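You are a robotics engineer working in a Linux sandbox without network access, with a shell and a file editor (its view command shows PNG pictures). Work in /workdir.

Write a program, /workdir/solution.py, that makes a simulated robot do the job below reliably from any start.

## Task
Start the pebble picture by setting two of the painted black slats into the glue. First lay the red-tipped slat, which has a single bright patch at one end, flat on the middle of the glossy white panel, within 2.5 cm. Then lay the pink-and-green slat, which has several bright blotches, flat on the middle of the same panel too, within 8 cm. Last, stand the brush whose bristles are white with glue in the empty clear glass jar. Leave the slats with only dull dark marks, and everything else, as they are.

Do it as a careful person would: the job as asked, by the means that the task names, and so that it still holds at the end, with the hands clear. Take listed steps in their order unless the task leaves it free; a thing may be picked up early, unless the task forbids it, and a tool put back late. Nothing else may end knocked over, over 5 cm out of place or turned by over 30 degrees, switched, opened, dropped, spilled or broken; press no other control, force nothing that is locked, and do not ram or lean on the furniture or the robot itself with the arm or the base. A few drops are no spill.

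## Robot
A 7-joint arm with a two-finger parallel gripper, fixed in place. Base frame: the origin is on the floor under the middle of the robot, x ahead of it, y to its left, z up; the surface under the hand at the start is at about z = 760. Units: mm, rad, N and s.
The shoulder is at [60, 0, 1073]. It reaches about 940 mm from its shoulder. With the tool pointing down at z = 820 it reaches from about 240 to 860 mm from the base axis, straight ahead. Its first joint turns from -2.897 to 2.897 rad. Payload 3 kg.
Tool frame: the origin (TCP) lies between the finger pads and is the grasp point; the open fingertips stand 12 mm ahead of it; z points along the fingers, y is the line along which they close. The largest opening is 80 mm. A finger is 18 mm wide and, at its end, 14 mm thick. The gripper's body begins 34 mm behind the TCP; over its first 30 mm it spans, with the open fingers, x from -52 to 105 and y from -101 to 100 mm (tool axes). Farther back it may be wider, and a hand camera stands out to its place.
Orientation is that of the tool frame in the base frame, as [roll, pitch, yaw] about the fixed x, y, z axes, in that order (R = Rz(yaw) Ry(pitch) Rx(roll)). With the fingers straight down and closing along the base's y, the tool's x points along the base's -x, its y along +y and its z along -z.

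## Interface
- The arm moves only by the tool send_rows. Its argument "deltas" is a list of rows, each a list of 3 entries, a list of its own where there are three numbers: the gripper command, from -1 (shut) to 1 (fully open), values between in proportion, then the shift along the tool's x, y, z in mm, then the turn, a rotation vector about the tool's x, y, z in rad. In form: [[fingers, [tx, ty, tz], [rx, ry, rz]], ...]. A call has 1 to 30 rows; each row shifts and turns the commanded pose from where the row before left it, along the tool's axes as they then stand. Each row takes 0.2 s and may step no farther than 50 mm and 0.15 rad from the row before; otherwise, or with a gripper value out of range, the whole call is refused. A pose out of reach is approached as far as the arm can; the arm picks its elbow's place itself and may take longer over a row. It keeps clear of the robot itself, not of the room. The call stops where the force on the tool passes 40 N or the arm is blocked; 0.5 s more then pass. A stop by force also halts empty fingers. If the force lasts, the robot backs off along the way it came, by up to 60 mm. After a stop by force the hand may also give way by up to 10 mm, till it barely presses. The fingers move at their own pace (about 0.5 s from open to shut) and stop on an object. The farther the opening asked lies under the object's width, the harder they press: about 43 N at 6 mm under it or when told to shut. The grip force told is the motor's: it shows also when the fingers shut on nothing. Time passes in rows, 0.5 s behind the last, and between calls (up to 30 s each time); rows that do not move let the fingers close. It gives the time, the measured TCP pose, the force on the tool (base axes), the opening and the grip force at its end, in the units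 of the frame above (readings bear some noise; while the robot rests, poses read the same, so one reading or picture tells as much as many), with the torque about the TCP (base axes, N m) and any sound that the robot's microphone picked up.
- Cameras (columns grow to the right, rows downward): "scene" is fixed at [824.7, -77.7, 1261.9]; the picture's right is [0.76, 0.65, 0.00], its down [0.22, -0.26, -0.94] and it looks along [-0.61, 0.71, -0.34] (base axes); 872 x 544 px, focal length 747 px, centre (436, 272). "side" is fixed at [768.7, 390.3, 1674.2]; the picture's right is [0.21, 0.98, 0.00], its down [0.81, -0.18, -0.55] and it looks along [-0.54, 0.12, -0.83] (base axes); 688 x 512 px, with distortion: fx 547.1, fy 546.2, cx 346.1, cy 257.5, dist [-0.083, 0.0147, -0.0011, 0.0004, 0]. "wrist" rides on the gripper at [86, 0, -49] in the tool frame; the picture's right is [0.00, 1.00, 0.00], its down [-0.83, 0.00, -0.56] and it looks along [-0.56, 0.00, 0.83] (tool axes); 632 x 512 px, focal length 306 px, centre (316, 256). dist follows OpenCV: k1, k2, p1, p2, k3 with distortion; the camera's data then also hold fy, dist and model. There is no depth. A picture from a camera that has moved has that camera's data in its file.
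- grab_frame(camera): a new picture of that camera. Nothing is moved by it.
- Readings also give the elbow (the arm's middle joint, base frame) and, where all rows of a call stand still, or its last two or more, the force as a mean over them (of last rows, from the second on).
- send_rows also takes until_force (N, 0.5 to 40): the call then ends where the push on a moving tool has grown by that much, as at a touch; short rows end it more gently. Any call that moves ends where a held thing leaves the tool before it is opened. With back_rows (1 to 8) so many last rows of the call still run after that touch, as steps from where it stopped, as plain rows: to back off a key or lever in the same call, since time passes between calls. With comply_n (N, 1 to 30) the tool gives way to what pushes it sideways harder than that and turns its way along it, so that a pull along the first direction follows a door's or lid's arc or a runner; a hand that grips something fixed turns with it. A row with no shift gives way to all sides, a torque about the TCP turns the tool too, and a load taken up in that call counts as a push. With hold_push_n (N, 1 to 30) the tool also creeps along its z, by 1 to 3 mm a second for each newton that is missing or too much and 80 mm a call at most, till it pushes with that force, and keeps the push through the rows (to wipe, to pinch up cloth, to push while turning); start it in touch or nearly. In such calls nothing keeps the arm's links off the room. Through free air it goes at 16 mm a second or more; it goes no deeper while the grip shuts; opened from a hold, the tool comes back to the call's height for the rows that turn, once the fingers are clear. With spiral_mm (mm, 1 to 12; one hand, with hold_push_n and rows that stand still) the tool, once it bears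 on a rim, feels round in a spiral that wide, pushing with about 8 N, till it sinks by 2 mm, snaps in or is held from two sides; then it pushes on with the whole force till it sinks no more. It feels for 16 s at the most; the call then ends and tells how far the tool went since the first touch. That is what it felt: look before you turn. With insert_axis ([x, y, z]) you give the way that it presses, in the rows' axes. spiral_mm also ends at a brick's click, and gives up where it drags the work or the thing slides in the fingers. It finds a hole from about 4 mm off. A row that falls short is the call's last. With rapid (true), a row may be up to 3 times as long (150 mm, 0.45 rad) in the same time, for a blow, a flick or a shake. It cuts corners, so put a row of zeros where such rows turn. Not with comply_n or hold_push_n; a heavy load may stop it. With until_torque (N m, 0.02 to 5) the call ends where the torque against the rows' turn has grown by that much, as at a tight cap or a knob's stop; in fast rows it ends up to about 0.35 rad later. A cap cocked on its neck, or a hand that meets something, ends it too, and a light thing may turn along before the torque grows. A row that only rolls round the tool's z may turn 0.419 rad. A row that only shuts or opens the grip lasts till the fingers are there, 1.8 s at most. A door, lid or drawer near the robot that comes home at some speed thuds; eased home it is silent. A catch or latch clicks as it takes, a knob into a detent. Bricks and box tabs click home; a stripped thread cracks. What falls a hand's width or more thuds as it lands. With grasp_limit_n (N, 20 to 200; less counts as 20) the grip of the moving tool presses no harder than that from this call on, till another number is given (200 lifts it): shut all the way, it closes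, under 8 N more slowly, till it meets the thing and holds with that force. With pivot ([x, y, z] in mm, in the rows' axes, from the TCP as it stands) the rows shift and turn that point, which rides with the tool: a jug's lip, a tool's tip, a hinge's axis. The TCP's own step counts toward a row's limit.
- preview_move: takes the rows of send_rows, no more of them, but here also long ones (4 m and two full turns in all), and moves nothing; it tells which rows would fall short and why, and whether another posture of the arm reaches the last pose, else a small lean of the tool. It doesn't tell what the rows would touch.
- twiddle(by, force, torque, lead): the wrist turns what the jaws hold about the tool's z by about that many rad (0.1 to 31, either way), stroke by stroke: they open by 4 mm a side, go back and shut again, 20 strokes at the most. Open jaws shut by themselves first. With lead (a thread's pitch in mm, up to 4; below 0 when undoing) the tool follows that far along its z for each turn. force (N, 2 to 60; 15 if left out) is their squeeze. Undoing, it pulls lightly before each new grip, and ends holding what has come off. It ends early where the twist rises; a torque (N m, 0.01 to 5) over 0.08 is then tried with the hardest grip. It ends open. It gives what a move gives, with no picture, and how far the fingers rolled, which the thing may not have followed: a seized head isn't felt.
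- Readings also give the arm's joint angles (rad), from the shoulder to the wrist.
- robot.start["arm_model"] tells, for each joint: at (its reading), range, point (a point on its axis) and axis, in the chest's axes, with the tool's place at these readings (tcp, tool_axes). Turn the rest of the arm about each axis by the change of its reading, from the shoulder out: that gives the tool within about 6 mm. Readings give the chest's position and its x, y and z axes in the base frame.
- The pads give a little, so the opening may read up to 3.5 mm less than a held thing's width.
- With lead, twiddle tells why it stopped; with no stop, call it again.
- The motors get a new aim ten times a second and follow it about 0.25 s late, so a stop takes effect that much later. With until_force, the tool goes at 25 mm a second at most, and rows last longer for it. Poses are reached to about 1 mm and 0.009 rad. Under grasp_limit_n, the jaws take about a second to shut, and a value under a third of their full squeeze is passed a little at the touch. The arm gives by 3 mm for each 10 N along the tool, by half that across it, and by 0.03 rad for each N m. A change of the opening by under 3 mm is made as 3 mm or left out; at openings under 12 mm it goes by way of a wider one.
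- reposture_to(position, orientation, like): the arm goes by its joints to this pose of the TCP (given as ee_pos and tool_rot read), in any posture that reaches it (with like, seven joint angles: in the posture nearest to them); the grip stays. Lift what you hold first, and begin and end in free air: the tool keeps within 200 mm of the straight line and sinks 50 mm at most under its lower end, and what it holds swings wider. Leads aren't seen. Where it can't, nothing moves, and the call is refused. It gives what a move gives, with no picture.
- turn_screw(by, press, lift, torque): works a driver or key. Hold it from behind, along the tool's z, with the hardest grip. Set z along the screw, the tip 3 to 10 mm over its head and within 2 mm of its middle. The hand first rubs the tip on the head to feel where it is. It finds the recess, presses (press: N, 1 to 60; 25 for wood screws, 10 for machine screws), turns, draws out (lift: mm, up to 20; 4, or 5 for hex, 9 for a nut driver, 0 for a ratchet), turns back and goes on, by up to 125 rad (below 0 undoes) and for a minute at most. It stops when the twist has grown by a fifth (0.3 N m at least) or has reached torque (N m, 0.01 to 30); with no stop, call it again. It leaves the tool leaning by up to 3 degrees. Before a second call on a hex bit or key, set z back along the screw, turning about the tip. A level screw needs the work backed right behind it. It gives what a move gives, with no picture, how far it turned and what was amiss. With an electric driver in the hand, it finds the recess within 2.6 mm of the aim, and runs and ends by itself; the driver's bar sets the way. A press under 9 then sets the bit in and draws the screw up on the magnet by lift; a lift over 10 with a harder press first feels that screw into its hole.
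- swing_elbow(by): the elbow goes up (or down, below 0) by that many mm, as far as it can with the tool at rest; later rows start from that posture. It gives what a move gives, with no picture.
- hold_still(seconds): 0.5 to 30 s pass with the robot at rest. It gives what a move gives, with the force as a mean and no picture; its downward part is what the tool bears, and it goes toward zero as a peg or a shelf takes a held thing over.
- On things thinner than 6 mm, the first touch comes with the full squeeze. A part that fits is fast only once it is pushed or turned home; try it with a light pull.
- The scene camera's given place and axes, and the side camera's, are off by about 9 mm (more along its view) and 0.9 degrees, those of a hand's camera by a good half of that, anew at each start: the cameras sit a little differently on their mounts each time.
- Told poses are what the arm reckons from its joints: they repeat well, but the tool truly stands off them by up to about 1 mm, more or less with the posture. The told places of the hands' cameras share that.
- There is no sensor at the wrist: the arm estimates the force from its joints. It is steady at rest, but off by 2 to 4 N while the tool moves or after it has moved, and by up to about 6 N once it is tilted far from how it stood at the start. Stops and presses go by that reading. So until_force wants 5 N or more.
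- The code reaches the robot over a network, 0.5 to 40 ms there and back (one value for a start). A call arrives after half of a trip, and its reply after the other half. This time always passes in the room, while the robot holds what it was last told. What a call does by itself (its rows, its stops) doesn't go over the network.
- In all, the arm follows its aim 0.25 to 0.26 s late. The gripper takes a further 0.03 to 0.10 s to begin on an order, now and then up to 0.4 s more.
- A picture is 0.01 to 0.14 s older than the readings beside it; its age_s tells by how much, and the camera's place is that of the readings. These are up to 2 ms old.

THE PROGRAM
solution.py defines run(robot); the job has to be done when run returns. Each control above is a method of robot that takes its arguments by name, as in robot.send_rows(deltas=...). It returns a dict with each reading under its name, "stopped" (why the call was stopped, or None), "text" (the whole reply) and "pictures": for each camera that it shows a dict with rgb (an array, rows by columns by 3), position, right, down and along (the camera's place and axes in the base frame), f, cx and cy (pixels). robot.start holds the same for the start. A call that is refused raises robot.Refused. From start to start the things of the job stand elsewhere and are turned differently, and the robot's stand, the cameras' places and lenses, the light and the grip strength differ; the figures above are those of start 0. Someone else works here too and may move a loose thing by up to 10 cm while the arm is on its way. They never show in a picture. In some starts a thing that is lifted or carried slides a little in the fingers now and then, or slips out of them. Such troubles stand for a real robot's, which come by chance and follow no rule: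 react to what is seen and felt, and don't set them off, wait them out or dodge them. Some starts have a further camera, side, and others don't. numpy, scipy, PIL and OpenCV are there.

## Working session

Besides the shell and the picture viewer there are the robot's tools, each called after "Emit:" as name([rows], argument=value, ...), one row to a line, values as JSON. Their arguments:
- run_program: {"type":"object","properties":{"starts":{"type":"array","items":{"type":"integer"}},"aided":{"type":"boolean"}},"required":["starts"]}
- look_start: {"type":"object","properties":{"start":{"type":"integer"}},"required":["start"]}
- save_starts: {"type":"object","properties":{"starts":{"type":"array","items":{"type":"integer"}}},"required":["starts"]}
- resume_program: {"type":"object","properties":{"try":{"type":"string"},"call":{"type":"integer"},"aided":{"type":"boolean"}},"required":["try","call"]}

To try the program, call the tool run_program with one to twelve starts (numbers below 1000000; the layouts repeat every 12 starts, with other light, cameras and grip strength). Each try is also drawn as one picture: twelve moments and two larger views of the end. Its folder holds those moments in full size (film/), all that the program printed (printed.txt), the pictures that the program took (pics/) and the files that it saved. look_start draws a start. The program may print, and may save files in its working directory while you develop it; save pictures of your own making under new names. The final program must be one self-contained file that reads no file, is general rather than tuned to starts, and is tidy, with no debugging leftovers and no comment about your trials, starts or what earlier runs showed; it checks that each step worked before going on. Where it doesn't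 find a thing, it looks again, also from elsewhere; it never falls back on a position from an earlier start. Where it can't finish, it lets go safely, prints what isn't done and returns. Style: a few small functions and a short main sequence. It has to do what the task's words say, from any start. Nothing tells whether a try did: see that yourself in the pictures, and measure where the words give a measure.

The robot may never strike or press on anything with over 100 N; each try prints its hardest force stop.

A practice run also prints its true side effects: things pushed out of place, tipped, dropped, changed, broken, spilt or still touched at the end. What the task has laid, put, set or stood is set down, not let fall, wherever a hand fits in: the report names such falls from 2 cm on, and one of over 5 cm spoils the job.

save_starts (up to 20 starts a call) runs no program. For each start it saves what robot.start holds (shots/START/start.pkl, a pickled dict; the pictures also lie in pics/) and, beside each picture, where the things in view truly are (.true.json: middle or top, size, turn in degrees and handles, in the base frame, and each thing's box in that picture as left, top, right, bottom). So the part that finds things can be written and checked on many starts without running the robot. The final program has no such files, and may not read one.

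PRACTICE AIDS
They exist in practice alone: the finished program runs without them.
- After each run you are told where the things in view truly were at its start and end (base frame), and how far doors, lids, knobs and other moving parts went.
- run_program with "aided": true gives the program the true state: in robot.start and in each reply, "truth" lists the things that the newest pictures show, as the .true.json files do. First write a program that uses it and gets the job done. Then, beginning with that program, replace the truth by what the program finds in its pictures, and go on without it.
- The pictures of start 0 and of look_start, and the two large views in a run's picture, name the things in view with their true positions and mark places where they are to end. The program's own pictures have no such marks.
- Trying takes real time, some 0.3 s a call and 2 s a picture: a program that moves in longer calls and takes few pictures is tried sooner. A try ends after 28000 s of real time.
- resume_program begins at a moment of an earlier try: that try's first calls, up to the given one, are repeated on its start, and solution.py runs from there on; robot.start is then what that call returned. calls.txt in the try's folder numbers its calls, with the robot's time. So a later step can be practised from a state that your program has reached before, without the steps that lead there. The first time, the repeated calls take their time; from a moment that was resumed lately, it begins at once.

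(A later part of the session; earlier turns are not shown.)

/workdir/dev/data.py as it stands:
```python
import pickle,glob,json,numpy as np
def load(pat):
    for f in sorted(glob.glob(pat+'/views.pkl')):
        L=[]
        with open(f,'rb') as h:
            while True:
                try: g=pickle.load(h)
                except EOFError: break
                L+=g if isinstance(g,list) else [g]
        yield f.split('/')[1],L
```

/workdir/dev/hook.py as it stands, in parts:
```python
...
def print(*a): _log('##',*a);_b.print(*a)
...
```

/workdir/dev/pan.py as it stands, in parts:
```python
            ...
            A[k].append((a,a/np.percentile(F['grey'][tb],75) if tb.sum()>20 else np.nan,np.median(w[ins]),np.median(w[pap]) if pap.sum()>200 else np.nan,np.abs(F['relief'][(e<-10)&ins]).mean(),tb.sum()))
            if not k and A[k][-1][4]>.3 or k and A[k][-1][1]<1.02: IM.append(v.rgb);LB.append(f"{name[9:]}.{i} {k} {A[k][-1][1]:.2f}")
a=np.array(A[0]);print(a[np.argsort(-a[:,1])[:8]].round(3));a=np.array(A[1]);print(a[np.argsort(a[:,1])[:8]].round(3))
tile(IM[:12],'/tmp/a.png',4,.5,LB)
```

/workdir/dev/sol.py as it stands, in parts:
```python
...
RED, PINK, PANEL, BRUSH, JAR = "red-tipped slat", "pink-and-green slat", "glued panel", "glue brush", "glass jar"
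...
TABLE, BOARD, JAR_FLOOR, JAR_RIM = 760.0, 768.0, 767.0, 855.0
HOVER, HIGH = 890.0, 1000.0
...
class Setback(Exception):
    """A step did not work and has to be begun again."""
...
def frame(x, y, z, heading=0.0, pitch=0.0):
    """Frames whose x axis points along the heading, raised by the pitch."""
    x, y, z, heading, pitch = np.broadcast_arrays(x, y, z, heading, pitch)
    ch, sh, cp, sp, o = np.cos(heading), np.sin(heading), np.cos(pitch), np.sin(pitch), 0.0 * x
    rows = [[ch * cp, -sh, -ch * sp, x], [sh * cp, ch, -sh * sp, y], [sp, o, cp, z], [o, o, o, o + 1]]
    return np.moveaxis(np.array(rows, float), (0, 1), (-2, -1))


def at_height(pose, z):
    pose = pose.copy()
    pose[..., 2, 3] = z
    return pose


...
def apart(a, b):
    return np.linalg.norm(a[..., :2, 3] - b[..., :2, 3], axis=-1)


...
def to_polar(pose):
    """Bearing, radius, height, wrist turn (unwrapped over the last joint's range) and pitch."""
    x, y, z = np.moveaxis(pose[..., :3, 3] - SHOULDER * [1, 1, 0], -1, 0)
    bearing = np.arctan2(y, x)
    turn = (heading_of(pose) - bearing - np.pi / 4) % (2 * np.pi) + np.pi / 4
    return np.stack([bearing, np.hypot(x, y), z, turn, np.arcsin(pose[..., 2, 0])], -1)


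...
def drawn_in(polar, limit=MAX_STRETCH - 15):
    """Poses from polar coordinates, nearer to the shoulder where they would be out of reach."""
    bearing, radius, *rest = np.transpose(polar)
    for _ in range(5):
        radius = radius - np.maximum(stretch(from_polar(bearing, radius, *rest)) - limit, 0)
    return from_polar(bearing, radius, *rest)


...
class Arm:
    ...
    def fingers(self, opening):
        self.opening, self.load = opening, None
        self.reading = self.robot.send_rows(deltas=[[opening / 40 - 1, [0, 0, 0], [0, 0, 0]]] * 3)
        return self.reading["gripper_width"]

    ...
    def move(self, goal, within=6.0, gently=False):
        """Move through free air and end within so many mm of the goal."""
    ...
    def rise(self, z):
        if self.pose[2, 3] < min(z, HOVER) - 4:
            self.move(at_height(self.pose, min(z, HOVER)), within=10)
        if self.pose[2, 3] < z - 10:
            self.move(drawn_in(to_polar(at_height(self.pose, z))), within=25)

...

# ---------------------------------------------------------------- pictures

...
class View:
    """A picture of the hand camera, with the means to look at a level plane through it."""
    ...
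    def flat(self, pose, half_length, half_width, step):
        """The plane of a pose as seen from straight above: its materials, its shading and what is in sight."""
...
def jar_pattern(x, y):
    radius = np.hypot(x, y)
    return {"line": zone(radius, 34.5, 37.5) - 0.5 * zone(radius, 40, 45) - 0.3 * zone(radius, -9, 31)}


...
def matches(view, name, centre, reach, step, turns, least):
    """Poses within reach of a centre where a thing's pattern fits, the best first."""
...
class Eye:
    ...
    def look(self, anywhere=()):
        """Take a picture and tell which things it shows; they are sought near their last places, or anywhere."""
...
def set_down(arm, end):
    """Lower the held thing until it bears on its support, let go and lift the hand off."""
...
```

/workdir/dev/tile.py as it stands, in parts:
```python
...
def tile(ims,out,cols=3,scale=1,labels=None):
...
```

Emit:
run_program(starts=[36,39], aided=true)

```text
start 36: the program ran to its end; ended at 199 s after 129 calls; force stops 0; side effects: none; picture: runs/008_start36/film.png
truly, at the start (base frame, mm): red-tipped slat middle [232.0, 727.0, 772.0], turned -2.0 degrees; glued panel top [346.0, 707.0, 768.0], turned 2.0 degrees; pink-and-green slat middle [149.0, 756.0, 772.0], turned 68.0 degrees; glue brush middle [530.0, 668.0, 764.0], turned -141.0 degrees; rinsing jar middle [268.0, 488.0, 807.0], turned -120.0 degrees
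truly, at the end (base frame, mm): red-tipped slat middle [345.0, 707.0, 772.0], turned 1.0 degrees; glued panel top [346.0, 707.0, 768.0], turned 1.0 degrees; pink-and-green slat middle [300.0, 705.0, 772.0], turned 1.0 degrees; glue brush middle [258.0, 473.0, 838.0], turned 58.0 degrees; rinsing jar middle [268.0, 488.0, 807.0], turned -120.0 degrees; red-streaked slat middle [120.0, 450.0, 764.0], turned 0.0 degrees; paper sheet middle [350.0, 700.0, 760.0], its own corners [[245.0, 551.0, 760.0], [455.0, 551.0, 761.0], [455.0, 848.0, 761.0], [245.0, 848.0, 760.0]], 100% lying open; glued panel middle [343.0, 707.0, 764.0], turned 1.0 degrees; blue-dabbed slat middle [50.0, 450.0, 764.0], turned 0.0 degrees; painted board middle [164.0, 705.0, 764.0], turned -1.0 degrees; veined round pebble middle [640.0, 541.0, 767.0], turned 156.0 degrees; chipped pebble middle [640.0, 556.0, 768.0], turned -159.0 degrees; large angular pebble middle [641.0, 579.0, 771.0], turned -46.0 degrees; red-blotched slat middle [-20.0, 450.0, 764.0], turned 0.0 degrees; round pebble middle [656.0, 550.0, 769.0], turned 61.0 degrees
Setback with the glue brush: the jar is no longer where it was.
Both slats lie in the glue and the brush stands in the jar.

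start 39: the program ran to its end; ended at 398 s after 260 calls; force stops 0; side effects: none; picture: runs/008_start39/film.png
truly, at the start (base frame, mm): red-tipped slat middle [144.0, 760.0, 772.0], turned -2.0 degrees; glued panel top [334.0, 798.0, 768.0], turned -99.0 degrees; pink-and-green slat middle [64.0, 737.0, 772.0], turned 36.0 degrees; glue brush middle [240.0, 521.0, 764.0], turned -152.0 degrees; rinsing jar middle [410.0, 377.0, 807.0], turned -78.0 degrees; red-streaked slat middle [70.0, 450.0, 764.0], turned 0.0 degrees; blue-dabbed slat middle [0.0, 450.0, 764.0], turned 0.0 degrees; red-blotched slat middle [-70.0, 450.0, 764.0], turned 0.0 degrees
truly, at the end (base frame, mm): red-tipped slat middle [328.0, 800.0, 772.0], turned -20.0 degrees; glued panel top [334.0, 799.0, 768.0], turned -99.0 degrees; pink-and-green slat middle [369.0, 783.0, 772.0], turned -20.0 degrees; glue brush middle [235.0, 524.0, 764.0], turned -146.0 degrees; rinsing jar middle [410.0, 377.0, 807.0], turned -78.0 degrees; paper sheet middle [300.0, 700.0, 760.0], its own corners [[195.0, 552.0, 760.0], [405.0, 552.0, 761.0], [405.0, 849.0, 760.0], [195.0, 849.0, 760.0]], 100% lying open; painted board middle [115.0, 706.0, 764.0], turned -1.0 degrees; red-streaked slat middle [70.0, 450.0, 764.0], turned 0.0 degrees; glued panel middle [334.0, 801.0, 764.0], turned -99.0 degrees; blue-dabbed slat middle [0.0, 450.0, 764.0], turned 0.0 degrees; small long pebble middle [578.0, 550.0, 766.0], turned -76.0 degrees; long pebble middle [580.0, 602.0, 767.0], turned 104.0 degrees; long pebble middle [579.0, 618.0, 766.0], turned -66.0 degrees; veined round pebble middle [590.0, 541.0, 767.0], turned 156.0 degrees; chipped pebble middle [590.0, 556.0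, 768.0], turned -159.0 degrees; large angular pebble middle [591.0, 579.0, 771.0], turned -46.0 degrees
truly, parts that move: blower dial turns from 0 (shut) to 100 (open) degrees: -0 at the start, -0 to -0 on the way, -0 at the end
Setback with the glue brush: the jar is no longer where it was.
Setback with the glue brush: the jar is no longer where it was.
Setback with the glue brush: the jar is no longer where it was.
Setback with the glue brush: the jar is no longer where it was.
Setback with the glue brush: the jar is no longer where it was.
Setback with the glue brush: the jar is no longer where it was.
Setback with the glue brush: the jar is no longer where it was.
Setback with the glue brush: the jar is no longer where it was.
The job is not done: the glue brush is not in its place.
```

```bash
cd /workdir; cut -c1-150 runs/008_start36/trace.txt | awk 'NR<=60 || /look|PLAN|##|REF|cpu|SHORT/' | head -95; cat > dev/vw.py <<'E'
import sys;sys.path[:0]=['.','dev']
from data import *;from tile import tile
ims=[];lab=[]
for a in sys.argv[3:]:
    r,idx=a.split(':');name,L=next(load('runs/'+r))
    for i in eval('np.r_['+idx.replace('-',':')+']'): ims.append(L[i]['pictures']['wrist']['rgb']);lab.append(f'{name[9:]}.{i} '+' '.join(n[:7] for n in L[i].get('seen',[])))
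tile(ims,'/tmp/a.png',int(sys.argv[1]),float(sys.argv[2]),lab)
E
```

```text
1 repo 0 3.2 [574.6, 350.9, 1118.7] w 80.1 F [1, -3, 0] q [1.0, 0.3, -0.3, 1.6, -0.4, 1.4, -1.3]   
2 look 0  pads 2 [-4.9, 1.2, -4.2]
3 repo 0 5.5 [645.2, 212.5, 1118.6] w 80.1 F [3, -2, -3] q [0.7, 0.3, -0.2, 1.6, -0.4, 1.4, -1.3]   
4 look 1  pads 2 [-4.9, 1.2, -4.2]
5 repo 0 8.5 [472.6, 466.2, 1118.8] w 80.1 F [1, -1, -2] q [1.1, 0.3, -0.2, 1.6, -0.4, 1.4, -1.3]   
6 look 2  gluebr(-1,-0) red-tip(-3,-0) pads 2 [-4.9, 1.2, -4.2]
7 repo 0 11.6 [198.1, 607.0, 1118.4] w 80.1 F [2, 0, -1] q [1.7, 0.3, -0.2, 1.6, -0.4, 1.4, -1.3]   
8 look 3  glassj(-0,4) gluedp(0,-2) pink-an(-0,-1) red-tip(2,-0) pads 2 [-4.5, 0.5, -3.9]
9 repo 0 14.4 [278.3, 688.2, 1048.2] w 80.1 F [1, -1, -1] q [1.7, 0.7, -0.4, 1.2, -0.2, 1.3, -1.4]   
10 look 4  glassj(-1,5) gluedp(1,2) pink-an(2,-1) red-tip(2,2) pads 2 [-4.8, 0.6, -3.9]
PLAN red-tip cost 1.0 hand [77.0, 729.0, 782.0, 191.0, 0.0] off -20.0 skew -0 open 35 end [68.0, 744.0, 782.0, 204.0, 0.0]
11 repo 0 17.3 [229.3, 709.3, 1000.3] w 80.1 F [2, -2, -1] q [1.4, 0.6, -0.0, 1.3, 0.0, 1.2, -0.2]   
12 look 5  gluedp(0,-3) pink-an(-1,-3) red-tip(2,-1) pads 2 [-4.6, 0.5, -4.5]
13 send 4 19.0 [230.3, 709.3, 889.9] w 80.1 F [1, -1, 0] q [1.3, 0.8, -0.0, 1.4, 0.0, 1.0, -0.2]   
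14 look 6  gluedp(2,-2) pink-an(1,-1) red-tip(1,-0) pads 2 [-4.5, 0.3, -4.4]
15 send 9 23.4 [232.0, 708.5, 801.6] w 35.0 F [2, 1, 1] q [1.3, 0.9, 0.0, 1.4, -0.0, 0.8, -0.2]   
16 send 14 26.3 [231.4, 708.8, 780.6] w 35.0 F [1, 0, 2] q [1.3, 0.9, 0.0, 1.4, -0.0, 0.8, -0.2] stopped in row 12: the force on the tool changed by a
17 send 1 27.0 [231.3, 708.1, 782.7] w 35.0 F [0, -1, -2] q [1.3, 0.9, 0.0, 1.4, -0.0, 0.8, -0.2]   
18 send 3 28.3 [231.4, 708.1, 782.7] w 20.2 F [0, -1, -2] q [1.3, 0.9, 0.0, 1.4, -0.0, 0.8, -0.2]   
   TRUTH red-t [232.0, 727.0, 802.0] -2.0 0
19 send 1 29.2 [231.1, 708.0, 812.1] w 20.2 F [2, 1, 0] q [1.3, 0.9, 0.0, 1.4, -0.0, 0.9, -0.2]   
   TRUTH red-t [344.0, 707.0, 801.0] 2.0 0
20 send 4 30.5 [344.7, 688.0, 811.5] w 20.2 F [1, 0, 0] q [1.2, 0.9, 0.0, 1.3, -0.0, 0.9, -0.4]   
   TRUTH red-t [344.0, 706.0, 786.0] 2.0 0
21 send 1 31.2 [344.8, 687.1, 796.5] w 20.2 F [1, -1, 0] q [1.2, 1.0, 0.0, 1.3, -0.0, 0.9, -0.4]   
   TRUTH red-t [344.0, 707.0, 772.0] 1.0 0
22 send 12 33.2 [345.4, 687.5, 783.2] w 20.2 F [1, 0, 0] q [1.2, 1.0, 0.0, 1.3, -0.0, 0.9, -0.4] stopped in row 7: the force on the tool changed by as
23 send 3 34.5 [345.4, 687.5, 783.2] w 30.4 F [2, 0, -1] q [1.2, 1.0, 0.0, 1.3, -0.0, 0.9, -0.4]   
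24 send 4 35.9 [344.8, 686.8, 889.7] w 30.4 F [1, 0, 0] q [1.2, 0.8, 0.0, 1.3, -0.0, 1.0, -0.4]   
25 send 4 37.2 [345.0, 687.3, 1000.0] w 30.4 F [2, 0, -1] q [1.1, 0.7, 0.1, 1.2, -0.0, 1.2, -0.4]   
26 send 3 38.7 [344.9, 687.3, 1000.2] w 80.1 F [2, 0, -2] q [1.1, 0.7, 0.1, 1.2, -0.0, 1.2, -0.4]   
27 repo 0 40.8 [278.3, 688.1, 1048.4] w 80.1 F [2, -2, -2] q [1.7, 0.7, -0.4, 1.2, -0.2, 1.3, -1.4]   
28 look 7  glassj(-0,3) gluedp(-1,0) pink-an(-1,-0) red-tip(0,-1) pads 2 [-4.5, 0.2, -4.4]
29 repo 0 41.9 [278.3, 688.1, 1048.7] w 80.1 F [3, -2, -2] q [1.7, 0.7, -0.4, 1.2, -0.2, 1.3, -1.4]   
30 look 8  glassj(-0,3) gluedp(0,0) pink-an(-0,-1) red-tip(0,-1) pads 2 [-4.6, 0.2, -4.4]
PLAN pink-an cost 5.1 hand [83.0, 762.0, 782.0, 255.0, 0.0] off 0.0 skew -0 open 38 end [71.0, 746.0, 782.0, 200.0, 0.0]
31 repo 0 44.0 [148.8, 757.2, 1000.0] w 80.1 F [1, -1, -1] q [1.4, 0.8, 0.0, 1.1, -0.0, 1.3, -1.3]   
32 look 9  pink-an(-1,-0) pads 2 [-4.6, 0.2, -4.4]
33 send 4 45.6 [150.2, 757.2, 890.7] w 80.1 F [2, -1, 0] q [1.4, 0.9, 0.0, 1.2, -0.0, 1.1, -1.3]   
34 look 10  pink-an(2,-1) pads 2 [-4.7, 0.0, -4.5]
35 send 9 49.9 [147.1, 757.2, 800.6] w 38.3 F [1, 0, 2] q [1.4, 1.0, 0.0, 1.2, -0.0, 1.0, -1.3]   
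36 send 1 50.6 [147.3, 757.1, 802.5] w 38.3 F [1, 0, 0] q [1.4, 1.0, 0.0, 1.2, -0.0, 1.0, -1.3]   
37 send 14 53.5 [146.9, 757.9, 780.7] w 38.3 F [1, 0, 0] q [1.4, 1.1, 0.1, 1.1, -0.1, 0.9, -1.3] stopped in row 12: the force on the tool changed by a
38 send 1 54.2 [147.2, 756.8, 783.0] w 38.3 F [1, 0, 0] q [1.4, 1.1, 0.1, 1.1, -0.1, 0.9, -1.3]   
39 send 3 55.5 [147.0, 756.9, 782.9] w 20.2 F [2, 0, 0] q [1.4, 1.1, 0.0, 1.1, -0.1, 0.9, -1.3]   
   TRUTH pink- [149.0, 756.0, 801.0] 68.0 0
40 send 1 56.4 [146.8, 757.2, 812.1] w 20.2 F [1, 1, 0] q [1.4, 1.0, 0.1, 1.2, -0.1, 1.0, -1.3]   
   TRUTH pink- [299.0, 704.0, 800.0] 1.0 0
41 send 11 59.2 [299.5, 706.3, 811.3] w 20.2 F [0, -1, -1] q [1.4, 1.0, -0.2, 1.3, 0.2, 0.9, -0.4]   
   TRUTH pink- [299.0, 704.0, 785.0] 1.0 0
42 send 1 59.9 [299.6, 706.8, 796.2] w 20.2 F [0, -1, 0] q [1.4, 1.0, -0.2, 1.3, 0.2, 0.9, -0.4]   
   TRUTH pink- [300.0, 705.0, 772.0] 1.0 0
43 send 12 62.1 [300.3, 707.3, 783.1] w 20.2 F [0, 0, 0] q [1.3, 1.0, -0.2, 1.3, 0.2, 0.9, -0.4] stopped in row 9: the force on the tool changed by as
44 send 3 63.4 [299.5, 706.5, 782.8] w 30.1 F [0, 0, -1] q [1.3, 1.0, -0.2, 1.3, 0.2, 0.9, -0.4]   
45 send 4 64.8 [299.3, 706.6, 889.4] w 30.1 F [1, 1, -1] q [1.4, 0.8, -0.2, 1.3, 0.1, 1.0, -0.4]   
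46 send 4 66.0 [299.1, 706.9, 1000.2] w 30.1 F [0, 0, 0] q [1.4, 0.7, -0.2, 1.2, 0.1, 1.2, -0.4]   
47 send 3 67.6 [298.2, 707.2, 1000.4] w 80.1 F [1, 0, 0] q [1.4, 0.7, -0.2, 1.2, 0.1, 1.2, -0.4]   
48 repo 0 69.6 [277.7, 688.2, 1047.8] w 80.1 F [1, -1, -1] q [1.7, 0.7, -0.4, 1.2, -0.2, 1.3, -1.4]   
49 look 11  glassj(0,2) gluedp(-1,0) pink-an(-0,-0) red-tip(0,-1) pads 2 [-4.7, 0.0, -4.5]
50 repo 0 72.2 [217.3, 511.8, 1048.6] w 80.1 F [1, 0, -1] q [1.6, 0.0, -0.2, 2.1, -0.5, 1.2, -1.1]   
51 look 12  glassj(0,0) gluedp(-1,-2) pink-an(1,-1) red-tip(1,-2) pads 2 [-5.0, -0.0, -4.6]
53 look 13  glassj(0,0) gluedp(-1,-2) pink-an(1,-1) red-tip(1,-1) pads 2 [-5.1, -0.1, -4.7]
55 look 14  gluebr(-1,2) pink-an(-1,-1) red-tip(-1,-1) pads 2 [-5.1, -0.2, -4.7]
PLAN glue br cost 4.3 hand [55.0, 798.0, 775.0, 345.0, 10.0] off 20.0 skew 0 open 33 end [51.0, 720.0, 775.0, 180.0, 10.0]
57 look 15  gluebr(2,1) red-tip(-1,-0) pads 2 [-5.2, -0.3, -4.8]
59 look 16  gluebr(2,1) pads 2 [-5.2, -0.4, -4.8]
73 look 17  gluebr(1,-0) pads 2 [-5.2, -0.4, -4.8]
PLAN glue br cost 0.5 hand [51.0, 645.0, 777.0, 360.0, 30.0] off -54.0 skew 0 open 33 end [67.0, 507.0, 898.0, 353.0, -38.0]
75 look 18  gluebr(1,-1) gluedp(-1,0) pink-an(1,-0) red-tip(0,-0) pads 2 [-5.2, -0.4, -4.5]
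77 look 19  gluebr(1,-1) pads 2 [-5.2, -0.4, -4.5]
86 look 20  pads 2 [-5.2, -0.4, -4.5]
## Setback with the glue brush: the jar is no longer where it was.
96 look 21  glassj(1,-0) gluebr(2,-1) gluedp(-3,-2) pink-an(-0,-0) red-tip(0,-1) pads 2 [-5.3, -0.4, -4.6]
98 look 22  glassj(1,-0) gluebr(2,-1) gluedp(-3,-2) pink-an(-0,-0) red-tip(0,-1) pads 2 [-5.4, -0.4, -4.7]
PLAN glue br cost 0.5 hand [51.0, 646.0, 777.0, 360.0, 30.0] off -54.0 skew 0 open 33 end [67.0, 507.0, 898.0, 353.0, -38.0]
100 look 23  gluebr(1,-1) gluedp(-1,0) pink-an(1,-0) red-tip(0,-0) pads 2 [-5.4, -0.4, -4.6]
102 look 24  gluebr(1,-1) pads 2 [-5.4, -0.5, -4.6]
110 look 25  glassj(1,1) pads 2 [-5.5, -0.5, -4.6]
119 look 26  glassj(1,-1) gluedp(-3,-2) pink-an(-0,-0) red-tip(0,-0) pads 2 [-5.5, -0.5, -4.7]
121 look 27  glassj(1,1) pink-an(-1,1) red-tip(-1,-0) pads 2 [-5.6, -0.5, -4.7]
123 look 28  glassj(0,1) pink-an(-0,1) red-tip(0,-0) pads 2 [-5.6, -0.5, -4.7]
125 look 29  glassj(0,2) gluedp(-1,0) pink-an(1,-0) red-tip(0,-0) pads 2 [-5.6, -0.5, -4.6]
127 look 30  glassj(0,2) gluedp(-1,0) pink-an(-0,-0) red-tip(0,-0) pads 2 [-5.6, -0.5, -4.6]
129 look 31  glassj(1,-1) gluedp(-1,-2) pink-an(2,-1) red-tip(2,-1) pads 2 [-5.3, -0.5, -4.4]
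## Both slats lie in the glue and the brush stands in the jar.
cpu 16.4
```

```bash
cd /workdir; cat >> dev/data.py <<'E'
class FakeArm:
    def __init__(s,g,S): s.reading=g['reading'];s.S=S
    @property
    def pose(s): return s.S.Arm.pose.fget(s)
def view_of(g,S):
    v=S.View(g['pictures']['wrist'],FakeArm(g,S),np.eye(4));v.camera=g['correction'];return v
E
cat > dev/jar.py <<'E'
import sys;sys.path[:0]=['.','dev']
from data import *;from tile import tile;import sol as S;from sol import *
ims=[];lab=[]
for name,L in load(sys.argv[1]):
    k=0
    for i,g in enumerate(L):
        if g['load']!=BRUSH or k>1: continue
        k+=1;v=view_of(g,S);c=g['things'][JAR][:2,3]
        m=matches(v,JAR,c,8,.7,[0],0)[0];top=v.flat(m,46,46,1.)
        radius,sector=np.hypot(top['x'],top['y']),np.int32(np.arctan2(top['y'],top['x'])*18/np.pi+18)
        rim=ndimage.maximum(top['line']*(np.abs(radius-36)<3),sector,range(36))
        print(name,i,(m[:2,3]-c).round(1),(jar_pattern(top['x'],top['y'])['line']*top['line']).sum().round(2),np.mean(rim>.35).round(2),(top["table"] + top["white"] + top["wood"] + top["board"])[radius < 30].mean().round(2),top['seen'].mean().round(2))
        im=v.rgb.copy();im[v.open_sight==0,2]+=50;ims+=[im,cv2.resize(top['line']*255,(512,512))]
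tile(ims[:8],'/tmp/a.png',4,.55)
E
python dev/jar.py 'runs/008*'
```

```text
008_start36 20 [0.7 0.7] 0.39 0.69 0.89 1.0
008_start36 25 [0. 0.] 0.4 0.75 0.88 1.0
008_start39 18 [-0.7  1.4] 0.35 0.69 0.89 1.0
008_start39 24 [-0.7  1.4] 0.35 0.69 0.88 1.0
```

View /tmp/a.png

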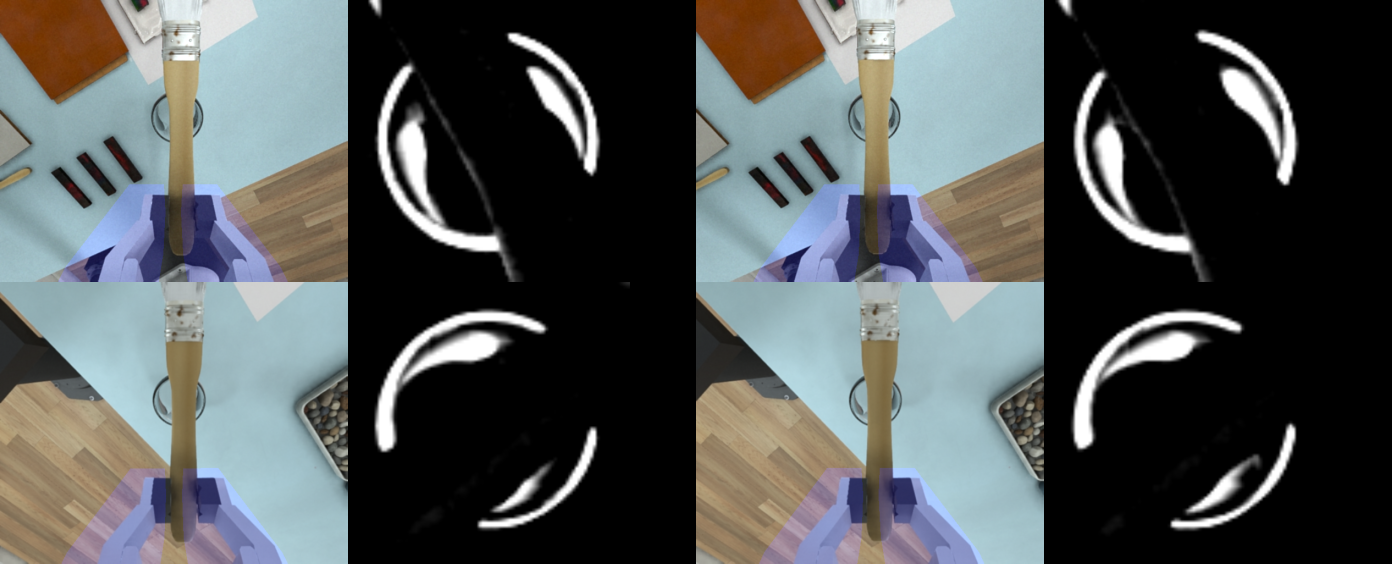

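```bash
cd /workdir; cat > dev/ed.py <<'E'
def sub(*pairs):
    s=open('/workdir/dev/sol.py').read()
    for a,b in zip(pairs[::2],pairs[1::2]):
        assert s.count(a)==1,(s.count(a),a)
        s=s.replace(a,b)
    open('/workdir/dev/sol.py','w').write(s)
    open('/workdir/solution.py','w').write(s+open('/workdir/dev/hook.py').read())
    compile(s,'sol','exec')
E
cd dev; python - <<'E'
from ed import sub
sub('''    """A step did not work and has to be begun again."""
''','''    """A step did not work and has to be begun again."""


class Slip(Setback):
    """The held thing has left the fingers."""
''',
'raise Setback("it slipped out','raise Slip("it slipped out',
'''    """A thin dark rim nearly all the way round, with the table showing through the middle."""''',
'''    """A thin dark rim wherever no brush or finger hides it, with the table showing through the middle."""''',
'''    rim = ndimage.maximum(top["line"] * (np.abs(radius - 36) < 3), sector, range(36))
''','''    rim, hidden = (ndimage.maximum(layer * (np.abs(radius - 36) < 3), sector, range(36)) > 0.35
                   for layer in (top["line"], top["wood"] + ~top["seen"]))
''',
'return steep and np.mean(rim > 0.35) > 0.72 and through > 0.4','return steep and rim.mean() > 0.6 and (rim | hidden).mean() > 0.85 and through > 0.4',
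'''    eye.things[name] = plan["goal"]
    arm.rise(z)
    arm.move(at_height(end, z))
    set_down(arm, end)
''','''    arm.rise(z)
    arm.move(at_height(end, z))
    set_down(arm, end)
    eye.things[name] = plan["goal"]
''',
'''    arm.move(frame(*planned[:2, 3], HIGH + 10, heading) @ frame(-22, 0, 0, 0, np.radians(15)), within=15)
    if JAR not in eye.look():
        raise Setback("the jar is no longer where it was")
''','''    sides = frame(*planned[:2, 3], HIGH + 10, heading) @ frame(-22, np.array([-70, 70]), 0, 0, np.radians(15))
    for side in sorted(sides, key=lambda side: apart(side, arm.pose)):
        arm.move(drawn_in(to_polar(side)), within=15)
        if JAR in eye.look():
            break
    else:
        raise Setback("the jar is no longer where it was")
''',
'''    arm.fingers(45)
    arm.move(arm.pose @ frame(0, 0, 60))
''','''    arm.fingers(45)
    del eye.things[BRUSH]
    arm.move(arm.pose @ frame(0, 0, 60))
''',
'''            trusted = trusted and "slipped" not in str(setback)
''','''            if isinstance(setback, Slip):
                eye.things[name], trusted = frame(*arm.pose[:2, 3], BOARD), False
''',
'''        if name not in self.stays or apart(pose, self.things[name]) > 15:''','''        if name not in self.stays or name not in self.things or apart(pose, self.things[name]) > 15:''')
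E
```

```text
(no output)
```

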